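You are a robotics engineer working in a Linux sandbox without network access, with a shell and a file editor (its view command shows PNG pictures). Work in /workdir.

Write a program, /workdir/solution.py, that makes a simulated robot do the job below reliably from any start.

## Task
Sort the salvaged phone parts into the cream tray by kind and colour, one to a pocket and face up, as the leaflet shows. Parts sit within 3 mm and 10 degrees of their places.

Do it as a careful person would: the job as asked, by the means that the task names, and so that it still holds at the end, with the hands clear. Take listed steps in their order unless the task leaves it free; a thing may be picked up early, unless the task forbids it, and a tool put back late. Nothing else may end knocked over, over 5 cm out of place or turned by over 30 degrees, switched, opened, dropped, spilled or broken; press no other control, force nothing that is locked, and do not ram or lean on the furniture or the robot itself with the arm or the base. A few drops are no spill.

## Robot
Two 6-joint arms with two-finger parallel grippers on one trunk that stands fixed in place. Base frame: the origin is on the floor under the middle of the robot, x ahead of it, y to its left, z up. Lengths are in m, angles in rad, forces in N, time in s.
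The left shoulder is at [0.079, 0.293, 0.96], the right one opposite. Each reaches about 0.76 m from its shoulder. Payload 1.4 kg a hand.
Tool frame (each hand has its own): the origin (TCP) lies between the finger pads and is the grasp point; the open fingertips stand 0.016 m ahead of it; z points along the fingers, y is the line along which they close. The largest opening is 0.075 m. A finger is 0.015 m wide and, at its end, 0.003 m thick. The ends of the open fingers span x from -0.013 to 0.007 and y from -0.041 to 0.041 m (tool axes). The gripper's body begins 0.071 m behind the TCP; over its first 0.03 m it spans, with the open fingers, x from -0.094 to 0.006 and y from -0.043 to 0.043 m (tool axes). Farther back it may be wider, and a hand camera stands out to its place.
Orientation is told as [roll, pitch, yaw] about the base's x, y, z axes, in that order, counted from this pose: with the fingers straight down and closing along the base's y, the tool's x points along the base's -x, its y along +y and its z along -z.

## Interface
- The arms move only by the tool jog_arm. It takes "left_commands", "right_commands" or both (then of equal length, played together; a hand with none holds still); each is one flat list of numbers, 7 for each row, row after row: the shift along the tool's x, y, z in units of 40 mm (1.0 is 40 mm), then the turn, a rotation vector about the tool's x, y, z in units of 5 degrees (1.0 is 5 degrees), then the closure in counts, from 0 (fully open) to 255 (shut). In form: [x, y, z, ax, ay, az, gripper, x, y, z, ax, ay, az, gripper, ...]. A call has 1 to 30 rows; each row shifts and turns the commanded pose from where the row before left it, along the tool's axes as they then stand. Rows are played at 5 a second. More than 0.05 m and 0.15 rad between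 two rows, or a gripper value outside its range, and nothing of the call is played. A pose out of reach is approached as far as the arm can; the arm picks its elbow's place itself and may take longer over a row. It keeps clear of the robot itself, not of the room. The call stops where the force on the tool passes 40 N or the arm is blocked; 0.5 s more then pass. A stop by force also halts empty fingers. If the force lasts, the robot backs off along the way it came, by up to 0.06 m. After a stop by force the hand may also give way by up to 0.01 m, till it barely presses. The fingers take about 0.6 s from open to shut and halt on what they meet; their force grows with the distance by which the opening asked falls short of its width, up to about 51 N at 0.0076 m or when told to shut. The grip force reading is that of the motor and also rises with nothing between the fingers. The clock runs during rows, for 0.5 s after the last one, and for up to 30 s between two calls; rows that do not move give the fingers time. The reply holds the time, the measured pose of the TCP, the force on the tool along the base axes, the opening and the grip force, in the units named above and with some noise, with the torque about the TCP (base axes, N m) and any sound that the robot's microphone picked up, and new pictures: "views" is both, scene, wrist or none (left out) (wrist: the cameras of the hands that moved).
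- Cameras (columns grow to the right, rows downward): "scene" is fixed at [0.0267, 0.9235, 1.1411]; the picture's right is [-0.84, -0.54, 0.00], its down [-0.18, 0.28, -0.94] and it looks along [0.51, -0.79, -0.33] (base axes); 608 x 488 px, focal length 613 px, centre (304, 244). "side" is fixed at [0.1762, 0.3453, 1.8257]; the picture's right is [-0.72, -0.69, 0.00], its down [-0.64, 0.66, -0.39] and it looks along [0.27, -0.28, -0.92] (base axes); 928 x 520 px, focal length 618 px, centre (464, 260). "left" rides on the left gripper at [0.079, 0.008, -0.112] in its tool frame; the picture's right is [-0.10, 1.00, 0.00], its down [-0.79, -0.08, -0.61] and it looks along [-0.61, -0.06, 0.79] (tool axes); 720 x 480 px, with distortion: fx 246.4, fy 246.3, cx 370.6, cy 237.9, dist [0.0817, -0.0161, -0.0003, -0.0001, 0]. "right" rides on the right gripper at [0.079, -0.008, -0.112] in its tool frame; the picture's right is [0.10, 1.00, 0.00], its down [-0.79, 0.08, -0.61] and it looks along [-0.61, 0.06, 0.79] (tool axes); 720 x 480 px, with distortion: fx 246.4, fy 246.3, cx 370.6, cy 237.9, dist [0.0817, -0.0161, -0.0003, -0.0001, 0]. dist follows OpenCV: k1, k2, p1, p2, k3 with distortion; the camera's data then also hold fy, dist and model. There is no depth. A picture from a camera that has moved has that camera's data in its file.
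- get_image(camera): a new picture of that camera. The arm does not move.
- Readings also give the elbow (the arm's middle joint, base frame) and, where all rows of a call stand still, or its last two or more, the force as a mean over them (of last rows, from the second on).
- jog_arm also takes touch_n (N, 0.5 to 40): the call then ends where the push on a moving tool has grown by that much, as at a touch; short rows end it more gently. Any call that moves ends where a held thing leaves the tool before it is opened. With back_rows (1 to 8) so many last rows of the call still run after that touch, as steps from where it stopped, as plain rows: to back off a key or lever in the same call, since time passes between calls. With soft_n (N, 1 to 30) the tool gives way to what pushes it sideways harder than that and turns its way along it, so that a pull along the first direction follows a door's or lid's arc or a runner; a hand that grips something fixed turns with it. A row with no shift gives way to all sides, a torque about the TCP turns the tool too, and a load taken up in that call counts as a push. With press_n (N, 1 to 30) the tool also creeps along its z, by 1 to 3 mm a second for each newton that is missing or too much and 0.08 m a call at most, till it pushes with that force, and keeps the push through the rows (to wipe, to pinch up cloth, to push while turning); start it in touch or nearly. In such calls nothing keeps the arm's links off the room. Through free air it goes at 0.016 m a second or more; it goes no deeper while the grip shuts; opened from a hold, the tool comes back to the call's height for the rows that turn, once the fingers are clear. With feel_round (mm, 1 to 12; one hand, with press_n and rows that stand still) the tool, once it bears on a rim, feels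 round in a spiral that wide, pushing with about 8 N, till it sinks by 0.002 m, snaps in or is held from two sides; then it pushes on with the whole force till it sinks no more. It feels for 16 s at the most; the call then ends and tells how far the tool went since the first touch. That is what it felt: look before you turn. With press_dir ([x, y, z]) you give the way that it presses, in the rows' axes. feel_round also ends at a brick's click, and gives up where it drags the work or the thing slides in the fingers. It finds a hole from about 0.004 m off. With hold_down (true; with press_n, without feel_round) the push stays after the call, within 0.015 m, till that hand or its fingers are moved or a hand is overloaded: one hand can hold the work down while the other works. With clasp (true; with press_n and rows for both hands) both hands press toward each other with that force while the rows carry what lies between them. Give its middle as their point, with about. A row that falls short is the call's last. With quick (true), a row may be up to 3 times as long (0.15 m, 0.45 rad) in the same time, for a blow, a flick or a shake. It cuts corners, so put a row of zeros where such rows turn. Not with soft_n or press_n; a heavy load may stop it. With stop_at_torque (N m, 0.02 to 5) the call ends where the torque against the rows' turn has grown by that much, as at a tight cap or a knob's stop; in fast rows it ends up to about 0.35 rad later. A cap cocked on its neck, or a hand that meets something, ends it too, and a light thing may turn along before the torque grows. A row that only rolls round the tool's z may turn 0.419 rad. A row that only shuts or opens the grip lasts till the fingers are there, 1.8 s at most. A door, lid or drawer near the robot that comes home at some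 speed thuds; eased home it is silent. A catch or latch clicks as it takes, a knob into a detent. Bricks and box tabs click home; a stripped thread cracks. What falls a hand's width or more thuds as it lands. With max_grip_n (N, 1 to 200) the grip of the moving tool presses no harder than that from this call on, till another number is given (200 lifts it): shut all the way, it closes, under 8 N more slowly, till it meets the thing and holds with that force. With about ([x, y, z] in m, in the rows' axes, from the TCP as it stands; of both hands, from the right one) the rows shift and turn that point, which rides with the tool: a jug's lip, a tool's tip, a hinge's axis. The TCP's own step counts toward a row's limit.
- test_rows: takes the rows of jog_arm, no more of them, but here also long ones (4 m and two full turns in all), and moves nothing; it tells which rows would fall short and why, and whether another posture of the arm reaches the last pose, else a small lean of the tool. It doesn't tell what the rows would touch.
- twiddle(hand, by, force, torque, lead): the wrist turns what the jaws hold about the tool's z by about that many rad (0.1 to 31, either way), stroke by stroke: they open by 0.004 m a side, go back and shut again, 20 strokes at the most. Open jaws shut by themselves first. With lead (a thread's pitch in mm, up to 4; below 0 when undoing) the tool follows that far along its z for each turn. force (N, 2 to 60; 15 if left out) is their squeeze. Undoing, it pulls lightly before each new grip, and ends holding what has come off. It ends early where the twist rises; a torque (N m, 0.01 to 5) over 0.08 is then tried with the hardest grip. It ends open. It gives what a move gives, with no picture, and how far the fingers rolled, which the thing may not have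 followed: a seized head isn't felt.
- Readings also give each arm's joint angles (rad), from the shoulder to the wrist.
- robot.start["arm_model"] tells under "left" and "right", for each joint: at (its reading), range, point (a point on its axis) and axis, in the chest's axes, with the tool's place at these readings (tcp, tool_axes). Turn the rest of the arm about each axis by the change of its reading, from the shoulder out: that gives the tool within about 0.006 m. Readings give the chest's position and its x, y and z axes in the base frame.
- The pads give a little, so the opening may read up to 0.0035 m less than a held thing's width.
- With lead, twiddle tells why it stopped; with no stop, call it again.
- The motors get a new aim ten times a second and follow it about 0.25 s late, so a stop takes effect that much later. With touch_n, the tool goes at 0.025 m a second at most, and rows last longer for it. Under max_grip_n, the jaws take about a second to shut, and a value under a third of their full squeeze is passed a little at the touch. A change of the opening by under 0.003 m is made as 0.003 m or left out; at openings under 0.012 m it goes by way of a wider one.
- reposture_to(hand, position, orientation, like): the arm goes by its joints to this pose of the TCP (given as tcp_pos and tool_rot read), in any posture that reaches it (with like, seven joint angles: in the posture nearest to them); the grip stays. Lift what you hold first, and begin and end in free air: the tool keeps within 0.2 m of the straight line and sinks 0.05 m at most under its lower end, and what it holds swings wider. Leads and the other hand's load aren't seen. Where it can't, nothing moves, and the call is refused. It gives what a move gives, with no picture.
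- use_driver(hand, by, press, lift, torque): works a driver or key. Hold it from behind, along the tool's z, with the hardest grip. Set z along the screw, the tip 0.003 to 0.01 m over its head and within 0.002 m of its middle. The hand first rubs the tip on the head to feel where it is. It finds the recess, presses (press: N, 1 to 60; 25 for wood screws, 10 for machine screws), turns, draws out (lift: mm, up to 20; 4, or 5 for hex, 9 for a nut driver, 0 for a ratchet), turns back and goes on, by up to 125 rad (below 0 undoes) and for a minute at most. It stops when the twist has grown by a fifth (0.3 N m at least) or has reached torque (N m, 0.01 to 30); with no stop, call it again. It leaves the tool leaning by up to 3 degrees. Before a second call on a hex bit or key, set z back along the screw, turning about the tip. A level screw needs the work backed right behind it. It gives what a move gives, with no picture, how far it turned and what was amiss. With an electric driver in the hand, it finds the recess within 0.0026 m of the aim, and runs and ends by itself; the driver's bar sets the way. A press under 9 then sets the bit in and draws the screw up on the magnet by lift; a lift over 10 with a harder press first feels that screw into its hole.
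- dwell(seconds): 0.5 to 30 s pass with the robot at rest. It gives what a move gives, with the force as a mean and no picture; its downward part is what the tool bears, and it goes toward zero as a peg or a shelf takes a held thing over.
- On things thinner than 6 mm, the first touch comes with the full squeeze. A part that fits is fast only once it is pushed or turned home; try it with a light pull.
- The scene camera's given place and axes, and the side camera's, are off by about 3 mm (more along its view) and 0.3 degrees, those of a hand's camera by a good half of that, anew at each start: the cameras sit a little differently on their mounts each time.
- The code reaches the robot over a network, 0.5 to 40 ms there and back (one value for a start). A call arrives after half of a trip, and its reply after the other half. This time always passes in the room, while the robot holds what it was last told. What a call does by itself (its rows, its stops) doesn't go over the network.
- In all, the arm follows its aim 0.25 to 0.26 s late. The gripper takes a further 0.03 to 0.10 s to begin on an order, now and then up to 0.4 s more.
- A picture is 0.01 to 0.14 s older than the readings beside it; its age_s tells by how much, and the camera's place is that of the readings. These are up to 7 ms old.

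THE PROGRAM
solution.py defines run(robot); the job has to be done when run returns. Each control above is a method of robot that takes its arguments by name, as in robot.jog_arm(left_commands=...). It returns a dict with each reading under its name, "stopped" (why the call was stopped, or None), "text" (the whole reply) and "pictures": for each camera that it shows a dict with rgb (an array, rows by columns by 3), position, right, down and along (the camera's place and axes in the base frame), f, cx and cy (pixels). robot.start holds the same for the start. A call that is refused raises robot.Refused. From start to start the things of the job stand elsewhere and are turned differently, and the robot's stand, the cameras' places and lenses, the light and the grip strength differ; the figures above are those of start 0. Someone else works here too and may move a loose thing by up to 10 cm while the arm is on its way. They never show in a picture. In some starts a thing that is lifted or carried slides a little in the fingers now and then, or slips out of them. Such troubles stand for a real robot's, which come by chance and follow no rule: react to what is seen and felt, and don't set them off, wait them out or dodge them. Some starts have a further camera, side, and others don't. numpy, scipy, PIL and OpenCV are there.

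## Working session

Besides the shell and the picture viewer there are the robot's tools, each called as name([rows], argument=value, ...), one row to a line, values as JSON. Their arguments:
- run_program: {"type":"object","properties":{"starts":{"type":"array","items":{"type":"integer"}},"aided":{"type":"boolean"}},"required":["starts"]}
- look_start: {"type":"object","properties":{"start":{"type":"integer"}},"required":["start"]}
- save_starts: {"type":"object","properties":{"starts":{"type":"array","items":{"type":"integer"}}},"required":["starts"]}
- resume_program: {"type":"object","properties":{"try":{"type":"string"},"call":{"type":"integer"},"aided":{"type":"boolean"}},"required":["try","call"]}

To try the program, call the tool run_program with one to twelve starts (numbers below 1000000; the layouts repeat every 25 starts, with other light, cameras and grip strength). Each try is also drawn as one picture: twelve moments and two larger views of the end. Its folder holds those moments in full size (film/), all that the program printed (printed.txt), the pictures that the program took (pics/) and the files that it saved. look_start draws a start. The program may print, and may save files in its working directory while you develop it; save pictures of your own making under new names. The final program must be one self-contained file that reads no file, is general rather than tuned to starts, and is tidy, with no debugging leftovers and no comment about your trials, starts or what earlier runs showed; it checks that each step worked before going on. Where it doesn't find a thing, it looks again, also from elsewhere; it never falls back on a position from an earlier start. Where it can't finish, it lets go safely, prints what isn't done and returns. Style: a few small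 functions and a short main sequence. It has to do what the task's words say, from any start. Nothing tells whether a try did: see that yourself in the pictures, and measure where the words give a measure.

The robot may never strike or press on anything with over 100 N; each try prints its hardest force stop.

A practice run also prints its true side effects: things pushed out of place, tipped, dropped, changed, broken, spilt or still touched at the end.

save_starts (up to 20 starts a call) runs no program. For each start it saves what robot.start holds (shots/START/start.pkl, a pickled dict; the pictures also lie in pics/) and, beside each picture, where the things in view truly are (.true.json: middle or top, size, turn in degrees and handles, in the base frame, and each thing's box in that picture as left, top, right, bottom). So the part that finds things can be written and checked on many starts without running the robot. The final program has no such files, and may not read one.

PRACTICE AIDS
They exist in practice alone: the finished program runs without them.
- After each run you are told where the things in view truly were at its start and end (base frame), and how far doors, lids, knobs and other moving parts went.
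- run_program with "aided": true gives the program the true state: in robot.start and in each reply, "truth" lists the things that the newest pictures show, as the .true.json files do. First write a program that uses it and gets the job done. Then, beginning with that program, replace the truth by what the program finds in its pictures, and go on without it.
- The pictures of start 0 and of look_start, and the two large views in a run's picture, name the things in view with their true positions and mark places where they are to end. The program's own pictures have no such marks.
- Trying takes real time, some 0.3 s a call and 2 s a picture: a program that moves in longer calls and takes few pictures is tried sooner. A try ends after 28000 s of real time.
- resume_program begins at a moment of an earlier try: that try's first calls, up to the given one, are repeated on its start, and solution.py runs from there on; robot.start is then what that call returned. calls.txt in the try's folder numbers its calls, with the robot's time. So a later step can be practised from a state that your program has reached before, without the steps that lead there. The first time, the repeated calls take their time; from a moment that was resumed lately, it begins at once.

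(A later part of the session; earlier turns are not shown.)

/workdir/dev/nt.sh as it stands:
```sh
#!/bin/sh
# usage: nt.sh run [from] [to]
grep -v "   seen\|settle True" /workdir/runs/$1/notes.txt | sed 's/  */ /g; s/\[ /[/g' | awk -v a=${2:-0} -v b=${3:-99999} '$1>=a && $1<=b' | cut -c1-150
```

View /workdir/runs/041_start116/film.png

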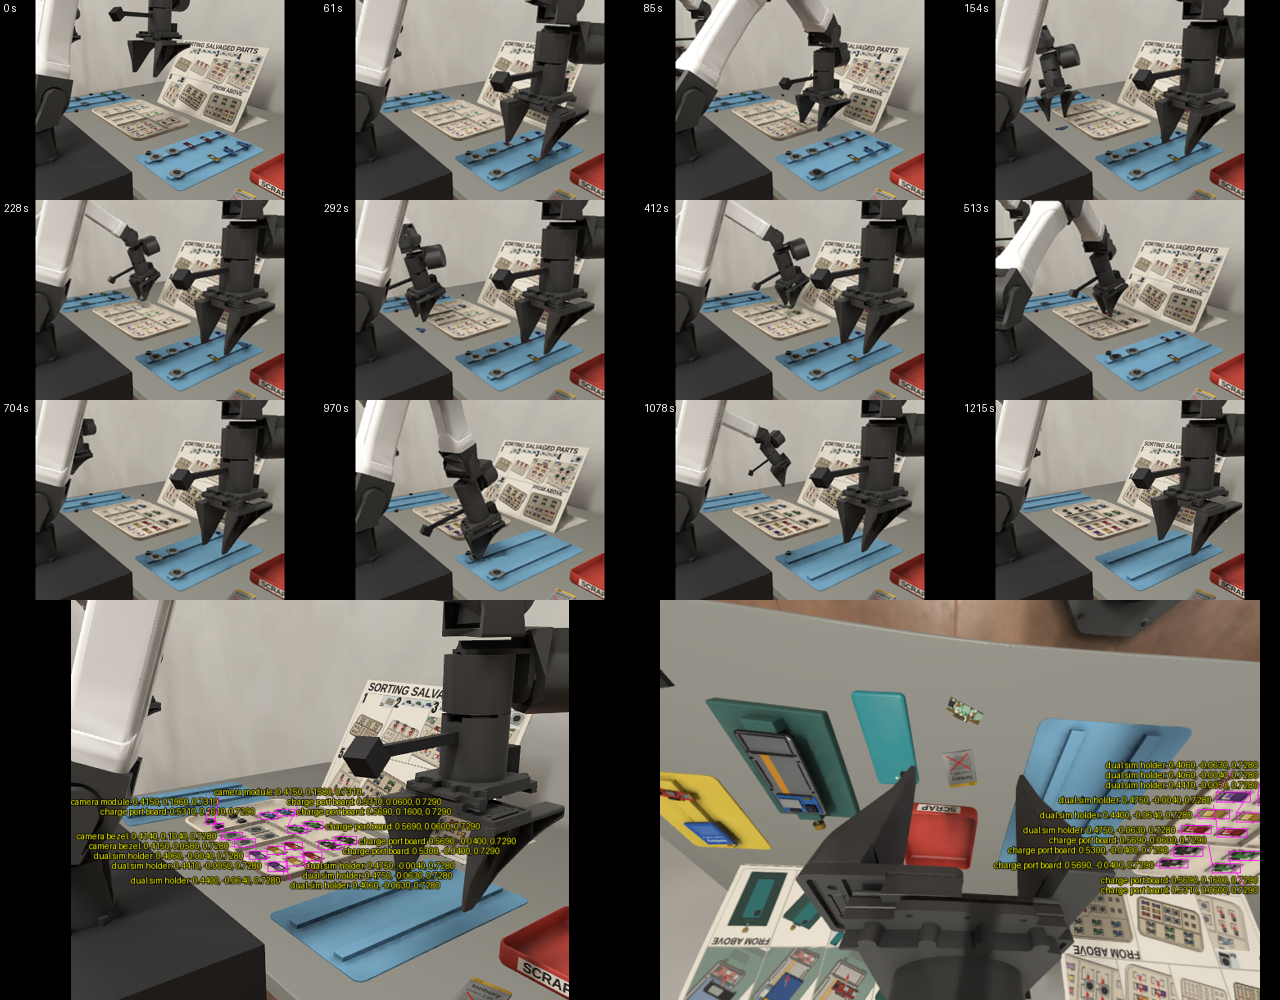

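```bash
cd /workdir/dev; ./nt.sh 041_start109 600 800 | grep -v "sits.*WELL\|FINAL.*True\| obs "; echo; ./nt.sh 041_start110 740 943 | grep -v "sits.*WELL\|FINAL.*True\| obs "
```

```text
602 locate module black share 0.85 moved [-0.5 1.7 0.3 -3.4] z -6.7 tilt 0.3 | loc None view 601
604 locate module black share 0.71 moved [-0.4 -1.2 0.2 -13. ] z -6.8 tilt 0.3 | loc None view 603
607 shut 13.2 tip [-195.5 382.1 -1.8]
610 in hand [0.9 0. 0.5 1.9 -18.9 -1.2] 0.68 wide [0.7 0.6 -44.7] 0.7 view 609
615 RELEASE module [0.2 -0. 1.1 36.2 -13.4 -1582.6] tip z 4.9
618 locate module black share 0.62 moved [0.2 -0.5 0.2 32.1] z 0.2 tilt 0.4 | loc 0.62 [-0.4 -0.2 0.2] view 617
618 LIES module [0.4 -0.5 0.2 5.1 -5.3 -1550.9] seated
618 PLAN module [-122.8 -262.8 -3.8 7.4 13.2 830.3] 0.72 ('left', 27, 3, 0, 0) to [-68.5 135.5 0. ] s 2.3
620 locate module black share 0.7 moved [1.8 -3.1 0.1 -9.3] z -3.7 tilt 0.9 | loc 0.52 [-0.9 0.2 -1. ] view 619
623 locate module black share 0.67 moved [0.5 -0.6 0.1 8.8] z -3.9 tilt 0.8 | loc None view 622
625 shut 13.2 tip [-121.7 -265.9 -1.7]
628 in hand [0.4 -0.1 -0.2 -0.8 -42.1 0.7] 0.5 wide [2.9 -4.5 -38.5] 0.56 view 627
636 RELEASE module [0.2 0.8 4.2 -11.5 -18.3 1544. ] tip z 6.4
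639 locate module black share 0.54 moved [0.8 -1. -0.2 166.3] z -0.2 tilt 0.5 | loc 0.63 [-0.3 -0.6 -0.1] view 638
639 LIES module [0.9 -0.2 -0.2 8.7 2.2 1710.3] seated
639 PLAN side [99.4 355.4 -4. -3.5 -4.4 -2086.1] 0.31 ('left', 27, 2, 2, 0) to [-155. -10. 1570.8] s 2.1
641 locate side black share 0.37 moved [-3.4 -15. 7.7 -71.8] z 3.7 tilt 0.5 | loc None view 640
641 locate side black share 0.34 moved [-3.5 -14. 7.1 -49.7] z 3.1 tilt 0.2 | loc None view 640
641 FAILED it is not there
641 EXAMINE [99.4 355.4 -4. ]
647 there side [100.2 354.8 -4. 0.2 2. -2078.9] 0.33 False
647 PLAN side [100.2 354.8 -4. 0.2 2. -2078.9] 0.33 ('left', 36, 2, 2, 0) to [-155. -10. 1570.8] s 3.3
649 locate side black share 0.33 moved [-3.9 -16. 6.9 -56. ] z 3.0 tilt 0.2 | loc None view 648
649 locate side black share 0.31 moved [-4.9 -17.1 7.9 -53.7] z 3.9 tilt 0.6 | loc None view 648
649 FAILED it is not there
649 EXAMINE [100.2 354.8 -4. ]
656 there module [107.8 354.3 -1. -600.8 150.6 -473.5] 0.53 False
656 there side [92.4 353.7 3.6 -11.5 3.6 -2061.6] 0.25 False
656 PLAN module [107.8 354.3 -1. -600.8 150.6 -473.5] 0.53 ('left', 50, 1, 3, 0) to [-155. 165. 0.] s 3.8
658 locate module None share 0.63 moved [0.5 -0.2 -0.1 -54.6] z -1.1 tilt 31.8 | loc None view 657
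670 shut 13.4 tip [106.8 352.2 3.4]
674 in hand [-0.1 0.2 -0.2 -0.9 -22. 4.4] 0.58 wide [-0.4 0.1 -35.5] 0.6 view 673
679 locate module black share 0.67 moved [-0.8 -3.4 0.3 41.3] z -6.7 tilt 0.7 | loc 0.5 [0.3 1.2 1.4] view 678
679 LIES module [-3.6 -4.6 0.3 4.5 -18.5 -3095.3] False
679 PLAN module [-158.6 160.4 -6.7 4.5 -18.5 -3095.3] 0.54 ('left', 8, 2, 0, 0) to [-68.5 97.3 0. ] s 5.7
681 locate module black share 0.87 moved [0.7 0.7 -0.1 -7.6] z -6.8 tilt 0.3 | loc 0.55 [-0.5 -1.4 -0.2] view 680
683 locate module black share 0.81 moved [0.3 0.5 0.3 0.8] z -6.7 tilt 0.5 | loc 0.69 [0.3 -1.2 0.2] view 682
690 shut 13.2 tip [-164.4 160.8 -3.1]
693 in hand [-0.1 0.1 0.1 1.7 -10.3 -1.2] 0.68 wide [-0.5 0.6 -40.6] 0.68 view 692
697 RELEASE module [-0.3 0.1 2.4 -36.3 -9.2 3137.8] tip z 5.8
700 locate module black share 0.77 moved [1. -0.5 0.2 -66.8] z 0.2 tilt 0.5 | loc 0.6 [0.1 -0.9 -0.9] view 699
700 LIES module [0.7 -0.4 0.2 -13.6 -1. 3071.2] seated
700 CHECK
713 sits module BADLY [-2.5 -0. 1.6 27.8 195.8 120.2] 0.7
713 EXAMINE [-68.5 135.5 0. ]
720 there module [-67.8 96.9 0.2 -13.6 -1. 3071.2] 0.62 True
720 there module [-71.5 135.1 1.7 2.7 248. 158.4] 0.59 False
720 sits module BADLY [-2.5 -0.4 1.6 -12.6 175.1 97.1] 0.72
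720 FINAL module module [-2.9 -0.4 1.7 2.7 248. 158.4] 0.59 False
720 base [('left', array([-468. , -55.9, -724.8]), np.float64(-2.2208300773555782)), ('right', array([-485.6, -66.4, -722.3]), np.float64(1.7135322969
720 PLAN module [-71.5 135.1 1.7 2.7 248. 158.4] 0.59 ('left', 8, 0, 0, 0) to [-68.5 135.5 0. ] s 2.1
722 locate module black share 0.73 moved [3.1 -0.1 -1.7 -63.5] z -0.0 tilt 0.1 | loc 0.58 [0.2 -0.8 -0.1] view 721
724 locate module black share 0.63 moved [0.1 0. -0.2 -13.7] z -0.2 tilt 0.5 | loc 0.62 [0.9 -0.7 0.8] view 723
727 shut 13.2 tip [-75.4 134.2 3.7]
730 in hand [0.2 -0.1 -0. 0.2 10.9 -0.3] 0.56 wide [2.4 -2.6 155. ] 0.64 view 729
737 RELEASE module [-0.9 0.2 1.4 2.7 23.6 -4.5] tip z 5.3
740 locate module black share 0.63 moved [0.7 -0.4 0.5 -5.2] z 0.5 tilt 0.3 | loc 0.57 [-0.6 -0.7 0.4] view 739
740 LIES module [-0.1 -0.2 0.5 -0.7 5.7 -9.7] seated
740 CHECK
753 sits module BADLY [-2.2 0.3 1.5 31. 191.2 -15. ] 0.69
753 EXAMINE [-68.5 135.5 0. ]
760 there module [-67.8 96.9 0.2 -13.6 -1. 3071.2] 0.62 True
760 there module [-68.8 135.4 0. -0.1 2.1 -128.1] 0.35 True
760 sits module BADLY [-2.1 -0.3 1.7 -26.5 169.1 -27.9] 0.74
760 FINAL module module [-0.2 -0.1 3. -0.1 2.1 -128.1] 1 False
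760 base [('left', array([-468. , -56. , -724.9]), np.float64(-2.356086425402302)), ('right', array([-485.6, -66.4, -722.3]), np.float64(1.77607359092
760 PLAN module [-68.8 135.4 3. -0.1 2.1 -128.1] 1 ('left', 8, 0, 0, 0) to [-68.5 135.5 0. ] s 1.7
762 locate module black share 0.63 moved [0. 0.1 -2.6 74.2] z 0.4 tilt 0.5 | loc 0.55 [-0.1 0.3 -0.6] view 761
764 locate module black share 0.59 moved [0.2 -0. -0.1 -32. ] z 0.3 tilt 0.5 | loc 0.58 [0.9 0.1 0.2] view 763
767 shut 13.4 tip [-75.8 137.3 3. ]
770 in hand [-0.3 0.1 -0.3 1.6 10. -1.8] 0.65 wide [0.6 -1.2 53.3] 0.66 view 769
779 RELEASE module [-0.8 0.3 3.1 5.6 28.3 -1.2] tip z 5.5
782 locate module black share 0.69 moved [0.5 -0.2 0.1 -5.4] z 0.1 tilt 0.1 | loc 0.57 [-0.4 -0.4 -0.3] view 781
782 LIES module [-0.3 0.1 0.1 0.1 -1.4 -6.8] seated
782 CHECK
795 base [('left', array([-468. , -56. , -725.2]), np.float64(-2.4625022448279283)), ('right', array([-485.6, -66.4, -722.3]), np.float64(1.8367465278
796 END 1079 s

741 locate module black share 0.67 moved [0.9 -0.8 -0.2 -15.8] z -3.8 tilt 0.3 | loc 0.72 [-0.1 0.2 0. ] view 740
745 locate module black share 0.66 moved [0. 0.2 0.1 -9. ] z -3.9 tilt 0.4 | loc 0.63 [0.1 0.8 0.5] view 744
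747 shut 13.1 tip [-104.5 306.5 -2.9]
750 in hand [0.1 -0. -0.3 -0.3 -17.7 -0.2] 0.53 wide [1.5 -3.1 -91.2] 0.55 view 749
757 RELEASE module [0.1 -0.5 5.7 -21.6 -31.9 19.7] tip z 7.0
760 locate module black share 0.69 moved [-0.1 0.6 -0.1 -53.5] z -0.1 tilt 0.3 | loc 0.59 [-0.8 -0.3 -0.5] view 759
760 LIES module [-0. 0.1 -0.1 5.3 -0.3 -34.1] seated
760 PLAN module [5.8 418.8 -6.7 3.5 -5.1 801.3] 0.71 ('left', 22, 0, 0, 0) to [-69.3 128.4 0.9] s 1.3
762 locate module black share 0.72 moved [0.8 1. -0.1 -25. ] z -6.7 tilt 0.3 | loc None view 761
764 locate module black share 0.7 moved [-0.2 -0.4 0.3 13.2] z -6.7 tilt 0.7 | loc None view 763
766 shut 13.5 tip [4.9 417.8 -5.7]
769 in hand [1.4 -0. 0.3 -1.5 -24.2 1.4] 0.56 wide [3.7 -3.5 -34.8] 0.59 view 768
775 RELEASE module [-0.5 0.4 2.7 10.9 -50.2 -14.8] tip z 5.2
778 locate module black share 0.61 moved [0.7 0. -0. 77.9] z -0.0 tilt 0.2 | loc 0.62 [-0.9 0.4 -0.3] view 777
778 LIES module [0.1 0.4 -0. 2.4 1.6 63.4] seated
778 PLAN module [139.1 -382.4 -5.4 -54.9 238.8 414.1] 0.45 ('right', 43, 0, 0, 0) to [-155. -10. 785.4] s 2.2
781 locate module black share 0.68 moved [3.2 -6.4 0.2 -59.1] z -5.3 tilt 13.2 | loc None view 780
786 shut 13.1 tip [142.6 -388.7 -3. ]
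790 in hand [0.6 0. 0.3 -1.7 -1.4 -3.6] 0.63 wide [-0.1 0.4 -93. ] 0.54 view 789
798 locate module black share 0.68 moved [2.4 2.3 0.3 64.7] z -6.7 tilt 0.4 | loc 0.61 [-0.5 -0.5 0.2] view 797
798 LIES module [3.9 3.1 0.3 6.4 -3.1 73.7] False
798 PLAN module [-151.1 -6.9 -6.7 4.9 -5.5 859.1] 0.55 ('left', 16, 3, 0, 0) to [-69.2 90.2 0.9] s 1.9
801 locate module black share 0.8 moved [0. -1.2 -0. 17.6] z -6.7 tilt 0.5 | loc 0.53 [-0.6 0.1 0.3] view 800
803 locate module black share 0.68 moved [-0.1 -0.2 0.3 -5.4] z -6.7 tilt 0.2 | loc 0.56 [-1. -0.3 0.6] view 802
805 shut 13.1 tip [-154.7 -5.5 -6.6]
808 in hand [-0.7 0. -0.4 0.4 13.7 -0.9] 0.49 wide [0.8 -4.2 -77.2] 0.57 view 807
813 RELEASE module [0.2 -0.4 4. 12.5 -2.3 1576.9] tip z 5.7
816 locate module black share 0.72 moved [0.9 0.3 0. -6.7] z 0.0 tilt 0.2 | loc 0.58 [-0.6 -0.4 -1.1] view 815
816 LIES module [1.2 -0.1 0. -4.4 -1.5 1570.3] seated
816 CHECK
830 sits module BADLY [-2.7 -0.2 1.7 14.4 164.7 44.1] 0.72
832 RECESS yellow holder True [-79.9 -5.3 59.9] view 831
834 RECESS yellow holder True [-78. 3.3 62.5] view 833
836 RECESS purple holder True [-78.5 -9.1 61.3] view 835
838 RECESS purple holder True [-78.5 -1.4 61.9] view 837
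838 EXAMINE [-69.3 128.4 0. ]
845 there module [-68.1 90.1 0. -4.4 -1.5 1571.2] 0.57 True
845 there module [-70.2 128.1 -0.1 2.3 8.4 113.9] 0.48 True
845 sits module BADLY [-2.5 0.1 1.4 51. 143.8 84.4] 0.74
845 FINAL module module [-0.9 -0.4 2.9 2.3 8.4 113. ] 1 False
845 base [('left', array([-529.4, -18.2, -728. ]), np.float64(12.403026108555794)), ('right', array([-548.8, -20.2, -726. ]), np.float64(1.69352693659
845 PLAN module [-70.2 128.1 2.9 2.3 8.4 113.9] 1 ('left', 16, 0, 0, 0) to [-69.3 128.4 0.9] s 0.9
847 locate module black share 0.64 moved [0.7 -0. -3. -138.9] z -0.2 tilt 0.3 | loc 0.59 [-1.1 -0.6 -0.5] view 846
850 locate module black share 0.58 moved [0.1 0.4 0.1 104.5] z -0.1 tilt 0.3 | loc 0.63 [-0.4 -0.3 0.1] view 849
856 shut 13.5 tip [-71.6 127.7 2.9]
859 in hand [0.5 -0. 0.2 -0.8 1.7 0.1] 0.46 wide [2.2 -1.6 136.8] 0.51 view 858
864 RELEASE module [-0. -0.6 2.3 7.3 13.2 -2.3] tip z 5.8
867 locate module black share 0.62 moved [-1. -1.1 0.3 13.1] z 0.3 tilt 0.1 | loc 0.56 [-0.7 -0.5 -0.5] view 866
867 LIES module [-1. -1.7 0.3 0.8 -1.1 10.7] seated
867 CHECK
881 sits module BADLY [-3.2 -1.6 1.8 10.9 176.7 4.8] 0.68
883 RECESS yellow holder True [-79.8 -4.3 60.2] view 882
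885 RECESS yellow holder True [-78.9 3.5 61.3] view 884
887 RECESS purple holder True [-78.5 -9.7 61.1] view 886
889 RECESS purple holder True [-77.9 -1.3 62.7] view 888
889 EXAMINE [-69.3 128.4 0. ]
896 there module [-68.1 90.1 0. -4.4 -1.5 1571.2] 0.57 True
896 there module [-72.3 125. 2.2 -263. 116.4 -123.3] 0.6 False
896 sits module BADLY [-3.2 -1.4 1.7 -18.4 156.8 27.9] 0.71
896 FINAL module module [-3.1 -3.4 2.2 -263.1 116.3 -124.2] 0.6 False
896 base [('left', array([-529.4, -18.2, -728.2]), np.float64(12.445351939154518)), ('right', array([-548.7, -20.1, -726.1]), np.float64(1.65011988988
896 PLAN module [-72.3 125. 2.2 -263. 116.4 -123.3] 0.6 ('left', 8, 3, 0, 0) to [-69.3 128.4 0.9] s 1.0
898 locate module black share 0.79 moved [-0.7 1.9 -1. 94.9] z 1.2 tilt 14.3 | loc 0.64 [-0.6 -0.5 -1.4] view 897
901 locate module black share 0.68 moved [0.3 0.2 0.1 54.5] z 1.3 tilt 13.8 | loc 0.59 [0.2 -0.6 -0.2] view 900
906 shut 13.5 tip [-74.2 135.5 3.7]
909 in hand [-0.8 -0.1 -0.8 -1.6 -27.9 1.5] 0.54 wide [0. -2.5 -50.5] 0.58 view 908
917 RELEASE module [-0.4 0.2 4.4 -13. -7.9 1590.7] tip z 5.6
920 locate module black share 0.73 moved [0. -0.2 0.1 -29.1] z 0.1 tilt 0.1 | loc 0.54 [-0. 0.4 -0.4] view 919
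920 LIES module [-0.4 0. 0.1 -1.3 -0.8 1561.7] seated
920 CHECK
936 RECESS yellow holder True [-79. -5.1 61.1] view 935
938 RECESS yellow holder True [-78.9 3.4 61.4] view 937
940 RECESS purple holder True [-78.5 -9.6 61.2] view 939
942 RECESS purple holder True [-78.1 -1.5 62.4] view 941
942 base [('left', array([-529.4, -18.1, -728.3]), np.float64(12.350048446396764)), ('right', array([-548.7, -20. , -726.1]), np.float64(1.65264957055
943 END 1262 s
```

```bash
cd /workdir/dev; ./nt.sh 041_start117 620 836 | grep -v "sits.*WELL\|FINAL.*True\| obs "; python q37.py '041*'
```

```text
621 in hand [-1.1 -0. -0.2 6.9 -3.2 -6.8] 0.57 wide [-2.1 1.2 -16.9] 0.64 view 620
628 RELEASE bezel [0.9 0.2 9.9 -2.1 4.7 1603.2] tip z 6.7
631 locate bezel black share 0.53 moved [-1.6 -0.3 -0.3 -12. ] z -0.3 tilt 0.5 | loc 0.62 [-0.6 -0.4 -1.2] view 630
631 LIES bezel [-0.7 -0.1 -0.3 5.4 8.8 1591.2] seated
631 PLAN module [-161.8 102.4 -6.8 -0.5 -8. -180.4] 0.86 ('left', 16, 0, 0, 0) to [-17.4 135.5 0. ] s 3.7
634 locate module black share 0.79 moved [0.1 -0.7 -0.2 -3.5] z -7.0 tilt 0.4 | loc 0.51 [-0.4 -1.1 0.9] view 633
638 refind False share 0.4 1.9 s view 637
638 locate module black share 0.69 moved [-0.1 0.1 0.2 24.6] z -6.8 tilt 0.6 | loc 0.4 [-0.1 -1.2 0.6] view 637
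644 shut 13.3 tip [-163.2 100.2 -1.5]
647 in hand [2. -0.1 0.8 3. -18.2 -2.9] 0.62 wide [2.3 0.2 -28.1] 0.63 view 646
654 RELEASE module [-0.2 0.6 1.5 26.1 -37.7 -19.6] tip z 6.1
657 locate module black share 0.65 moved [0.1 -0.8 0.1 8.8] z 0.1 tilt 0.6 | loc 0.58 [-0.5 -0.3 0.5] view 656
657 LIES module [-0.1 -0.2 0.1 -1.9 -10.2 -10.3] seated
657 PLAN module [20.3 312.5 -4.2 1.8 -12.6 -360.7] 0.6 ('left', 22, 0, 0, 0) to [-17.4 97.3 0. ] s 3.2
659 locate module black share 0.62 moved [-0.5 -0.1 0.1 -0.2] z -4.1 tilt 0.3 | loc 0.62 [0. 0.2 0.8] view 658
662 locate module black share 0.56 moved [0.4 -3. -0.1 -21.6] z -4.1 tilt 0.4 | loc 0.43 [-0.6 -2.5 2.2] view 661
664 shut 13.6 tip [18.2 309.9 -2.8]
667 in hand [-0.2 -0.2 -0.3 0.5 -8. -1.1] 0.6 wide [0.6 -2.2 -45.9] 0.62 view 666
673 RELEASE module [-0.1 -0.1 4.3 2.3 -18.7 8.5] tip z 5.9
676 locate module black share 0.55 moved [0.6 -0.2 -0.2 -73.5] z -0.2 tilt 0.2 | loc 0.57 [-0.1 -0.4 -0.1] view 675
676 LIES module [0.5 -0.4 -0.2 2. 1.9 -65.1] seated
676 PLAN module [21.3 406.7 -4.2 -2.3 -12.1 763.8] 0.6 ('left', 16, 0, 0, 0) to [-68.5 135.5 0. ] s 6.6
678 locate module black share 0.71 moved [-0.8 0.1 -0. -11.3] z -4.2 tilt 0.6 | loc None view 677
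680 locate module black share 0.61 moved [-0.6 1. -0. -10.5] z -4.0 tilt 0.5 | loc None view 679
682 shut 13.3 tip [16.2 405.9 -3.7]
685 in hand [-1.4 -0.1 -1.2 1.1 -16.7 -2.6] 0.59 wide [-0.6 -3.1 -48.2] 0.65 view 684
692 RELEASE module [0.6 -0.1 4. -16.2 -30.8 -24.5] tip z 4.7
695 locate module black share 0.63 moved [0.1 0. 0.1 162.6] z 0.1 tilt 0.2 | loc 0.56 [-0.2 -0.1 -0.1] view 694
695 LIES module [0.7 -0.1 0.1 -1.8 -3.7 137.9] seated
695 PLAN module [-43.3 -323. -4. 2.7 -8. -197. ] 0.62 ('right', 16, 3, 1, 0) to [-68.5 97.3 0. ] s 1.3
698 locate module black share 0.62 moved [0.1 -1.3 0.1 -4. ] z -3.9 tilt 0.3 | loc None view 697
701 locate module black share 0.46 moved [-0.3 -0. 0. 25.3] z -4.0 tilt 0.3 | loc None view 700
704 shut 13.3 tip [-42.4 -320.6 -1.8]
708 in hand [-0.1 -0. -0.1 -1.4 -13.2 0.9] 0.53 wide [-1.1 1. -71.9] 0.56 view 707
715 RELEASE module [-0.1 0.9 5.4 12.9 5.3 3129.6] tip z 7.5
718 locate module black share 0.59 moved [0.5 2.8 1.5 -39.7] z 1.5 tilt 14.7 | loc 0.47 [-1.1 -0.4 -2.3] view 717
718 LIES module [0.4 3.7 1.5 -6.9 -396.4 3064.6] NOT SEATED
718 PLAN module [-68.1 101. 1.5 -6.9 -396.4 3064.6] 0.48 ('left', 16, 1, 0, 0) to [-68.5 97.3 0. ] s 2.1
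721 locate module black share 0.67 moved [-0.1 -3.3 -1.4 -3.8] z 0.1 tilt 0.4 | loc 0.52 [0.2 0.3 0.5] view 720
721 FAILED it is in its pocket after all
721 CHECK
735 sits module BADLY [-2.7 -0.1 1.8 23.7 172.5 -48.3] 0.64
735 sits module BADLY [1.1 2.9 1.9 158.2 -73.8 -56.1] 0.66
737 RECESS purple holder True [-80. -2.6 60. ] view 736
739 RECESS purple holder True [-80.3 -3.3 59.5] view 738
739 EXAMINE [-17.4 97.3 0. ]
747 there module [-17.5 135.3 0.1 -1.9 -10.2 -10.3] 0.52 True
747 there module [-17.9 96.8 0.3 -3.3 7.8 -86.7] 0.36 True
747 sits module BADLY [-2.9 -0.4 2. -37.8 175.3 -77.7] 0.63
747 EXAMINE [-68.5 97.3 0. ]
753 there module [-67.9 135.4 0.1 -1.8 -3.7 137.9] 0.5 True
753 there module [-17.9 96.8 3.3 -3.3 7.8 -86.7] 1 False
753 there module [-67.2 100.7 2. 99.3 -281.5 1495.4] 0.62 False
753 sits module BADLY [1.4 2.9 1.7 155.5 -100.6 -55.5] 0.72
753 FINAL module module [-0.5 -0.5 3.3 -3.3 7.8 -86.7] 1 False
753 FINAL module module [1.4 3.4 2. 99.3 -281.5 1495.4] 0.62 False
753 base [('left', array([-481.9, 33.7, -728.6]), np.float64(6.759529548892468)), ('right', array([-469.8, 32.6, -727.2]), np.float64(-3.7268856158092
753 PLAN module [-17.9 96.8 3.3 -3.3 7.8 -86.7] 1 ('left', 22, 0, 0, 0) to [-17.4 97.3 0. ] s 1.5
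755 locate module black share 0.53 moved [1.1 -0.1 -3.6 -16.4] z -0.2 tilt 0.2 | loc 0.52 [-0.5 -0.4 0. ] view 754
758 locate module black share 0.39 moved [0.6 -0.2 -0.1 9.6] z -0.3 tilt 0.1 | loc 0.52 [-0.2 0.1 -0.4] view 757
762 shut 13.3 tip [-19.8 95.6 4.2]
765 in hand [0.3 -0.3 0.3 0.9 28.4 -1.2] 0.53 wide [1.4 -0.5 162.9] 0.6 view 764
771 RELEASE module [-1. -0.3 1.6 -10.8 42.8 26.4] tip z 6.2
774 locate module black share 0.62 moved [-2.7 -0. 1.3 3.2] z 1.3 tilt 13.9 | loc 0.53 [-0.1 1.3 -0.2] view 773
774 LIES module [-3.7 -0.3 1.3 -3.1 242.2 29.7] NOT SEATED
774 PLAN module [-21.1 97. 1.3 -3.1 242.2 29.7] 0.5 ('left', 16, 0, 0, 0) to [-17.4 97.3 0. ] s 1.4
776 locate module black share 0.63 moved [-0.2 -0. 0. 17.4] z 1.3 tilt 14.1 | loc 0.55 [-0.1 0.8 0.5] view 775
778 locate module black share 0.62 moved [0.2 0.1 -0.1 26.5] z 1.3 tilt 13.8 | loc 0.53 [-0.3 0.4 0.3] view 777
783 shut 13.3 tip [-23.5 96.8 4.1]
786 in hand [0.1 -0.1 -0.4 -0.7 -36.2 1.3] 0.57 wide [0.7 -1.5 -41.9] 0.6 view 785
793 RELEASE module [0.4 -0.5 3.7 -7.3 15.5 -2.8] tip z 5.3
796 locate module black share 0.6 moved [-0.2 -0.5 -0.1 -6.2] z -0.1 tilt 0.5 | loc 0.51 [-0. 0.7 -0.4] view 795
796 LIES module [0.2 -1. -0.1 0.9 -8.2 -9. ] seated
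796 PLAN module [-67.2 100.7 2. 99.3 -281.5 1495.4] 0.62 ('left', 0, 2, 0, 0) to [-68.5 97.3 0. ] s 0.9
798 locate module black share 0.6 moved [-1.1 -2.6 -2.1 -38.1] z -0.1 tilt 0.6 | loc 0.59 [0.8 0.8 -0.1] view 797
800 locate module black share 0.47 moved [0.1 -0. -0.1 4.1] z -0.2 tilt 0.4 | loc 0.59 [0.4 1.2 -0.2] view 799
804 shut 13.6 tip [-66.8 106.5 3.7]
807 in hand [0.1 -0.3 0. -2. 32.5 -0.2] 0.56 wide [0.5 -0. 120.8] 0.62 view 806
813 RELEASE module [-0.5 0.2 1. -61.4 42.7 -3119.7] tip z 4.9
816 locate module black share 0.65 moved [2.1 0.1 -0.2 -16.4] z -0.2 tilt 0.2 | loc 0.54 [0.5 0.9 -0.5] view 815
816 LIES module [1.6 0.4 -0.2 6. 1.1 -3137.6] seated
816 CHECK
832 RECESS purple holder True [-79.4 -3.5 60.6] view 831
834 RECESS purple holder True [-80.5 -3.6 59.3] view 833
834 base [('left', array([-481.9, 33.8, -728.3]), np.float64(6.471779131095334)), ('right', array([-469.8, 32.6, -727.3]), np.float64(-3.8160371427322
836 END 1117 s
board 72 mean [-0.  -0.1  0.1  4.1  2.6] std [0.5 0.4 0.2 5.  5.4]
   tilt 041_start114 black board 4 [-0.4 -0.1 -0.4 13.6 17.3 -0.1] 0.58
   tilt 041_start117 black board 4 [-0.6 -0.6 -0.2  9.8 15.  -2.4] 0.61
   tilt 041_start114 green board 4 [ 0.5  0.7 -0.  16.5 -0.8  3.5] 0.65
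   tilt 041_start114 black board 4 [  1.3  -0.4  -0.4  10.5  11.8 -89.1] 0.65
   z 041_start107 blue board 4 [ -0.   -0.    0.5   3.4   5.6 -58.7] 0.72
   z 041_start107 black board 4 [-0.4  0.1  0.5  5.6  0.8 13.6] 0.73
   z 041_start107 green board 4 [-0.7 -0.5  0.4  1.4  1.4 -5. ] 0.67
   z 041_start107 blue board 4 [-0.4 -0.2  0.4  3.8  3.3 -1.8] 0.74
holder 72 mean [ -0.2  -0.    0.4  -4.5 -26.9] std [ 0.4  0.4  0.3 12.7 14.1]
   tilt 041_start118 red holder 4 [ -0.1   0.    0.3 -27.6 -54.8 -21.2] 0.72
   tilt 041_start118 purple holder 3 [ -0.    0.5   0.6  20.1 -55.6  51.3] 0.7
   tilt 041_start107 red holder 4 [  0.2   0.2   0.6 -27.6 -50.8 -23.2] 0.71
   tilt 041_start118 purple holder 3 [ -0.2   0.2   0.5  -4.1 -57.1  -7.3] 0.72
   z 041_start116 red holder 4 [-0.6  0.7  1.2  4.6 -4.2  3.3] 0.67
   z 041_start113 yellow holder 3 [ -0.4   0.7   0.9   4.8 -28.2 -21.2] 0.64
   z 041_start110 yellow holder 4 [ -0.7   0.8   0.9  17.3 -31.2  -1.3] 0.64
   z 041_start107 yellow holder 3 [ -0.5   0.6   0.9   1.1 -55.1 -20.9] 0.67
bezel 48 mean [-0.2  0.1 -0.4  6.2  5.9] std [ 0.6  0.4  0.2 24.4  6.5]
   tilt 041_start117 bezel 4 [ -0.8  -0.2   0.  -67.7  23.7  22.6] 0.54
   tilt 041_start113 bezel 3 [-0.1 -0.3 -0.4 61.6 17.1 15.7] 0.65
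   tilt 041_start108 bezel 3 [  0.3  -0.2  -0.3  42.2   7.4 -18. ] 0.65
   tilt 041_start116 bezel 4 [-0.8 -0.2  0.  36.3 14.8 28.8] 0.65
   z 041_start117 bezel 4 [ -0.8  -0.2   0.  -67.7  23.7  22.6] 0.54
   z 041_start111 bezel 4 [  0.7  -0.7   0.  -14.2   3.  -10.4] 0.66
   z 041_start116 bezel 4 [-0.8 -0.2  0.  36.3 14.8 28.8] 0.65
   z 041_start111 bezel 4 [ -0.6  -0.8  -0.  -33.9  10.6 -20.6] 0.66
module 48 mean [  0.3  -0.    0.3  13.8 -34.1] std [ 0.7  0.5  0.2 21.8 38. ]
   tilt 041_start113 module 2 [ -1.2  -0.4  -0.1 -38.6 105.7 -20.8] 0.59
   tilt 041_start117 module 3 [  1.3   0.1   0.2  34.5 -90.9  53.3] 0.57
   tilt 041_start118 module 3 [  1.9  -0.1   0.4   1.6 -92.2 -19.4] 0.7
   tilt 041_start115 module 4 [  0.    0.4   0.1  59.5 -62.5   2.5] 0.68
   z 041_start118 module 4 [  1.2  -0.7   0.7  55.2 -51.4  -7.3] 0.68
   z 041_start114 module 3 [  1.2  -0.2   0.6  10.  -58.1  -1.5] 0.68
   z 041_start109 module 3 [  0.8  -0.3   0.6   3.5 -74.9 -30.4] 0.76
   z 041_start114 module 3 [  0.2   0.7   0.5  38.8 -39.2 -16.6] 0.66
```

```bash
cd /workdir/dev; cat l14.py; python l14.py 041_start109 -68.5 135.5 4 636 796
```

```text
from lib import *
# crops around a world point: RUN x y z ids...
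d=sys.argv[1];p=np.array(list(map(float,sys.argv[2:5])))*MM;ids=list(map(int,sys.argv[5:]));ims=[]
locs,hands=pickle.load(open('../runs/'+d+'/locs.pkl','rb'));L={l[0]:l for l in locs}
for v in load(d,lambda i,n:ids[0]<=i<=ids[1] if len(ids)==2 else i in ids):
    if not v.shows(p[None])[0]: continue
    M=[(Part(KINDS[L[v.i][1]],L[v.i][2],None).edges,L[v.i][5],(0,255,0))] if v.i in L else []
    im=crop(v,p,48,4,M);cv2.putText(im,str(v.i),(3,14),0,.5,(255,255,255));ims.append(im)
rm=os.path.exists('m1.png') and os.remove('m1.png')
mont(ims[:12],4,'m1.png')
```

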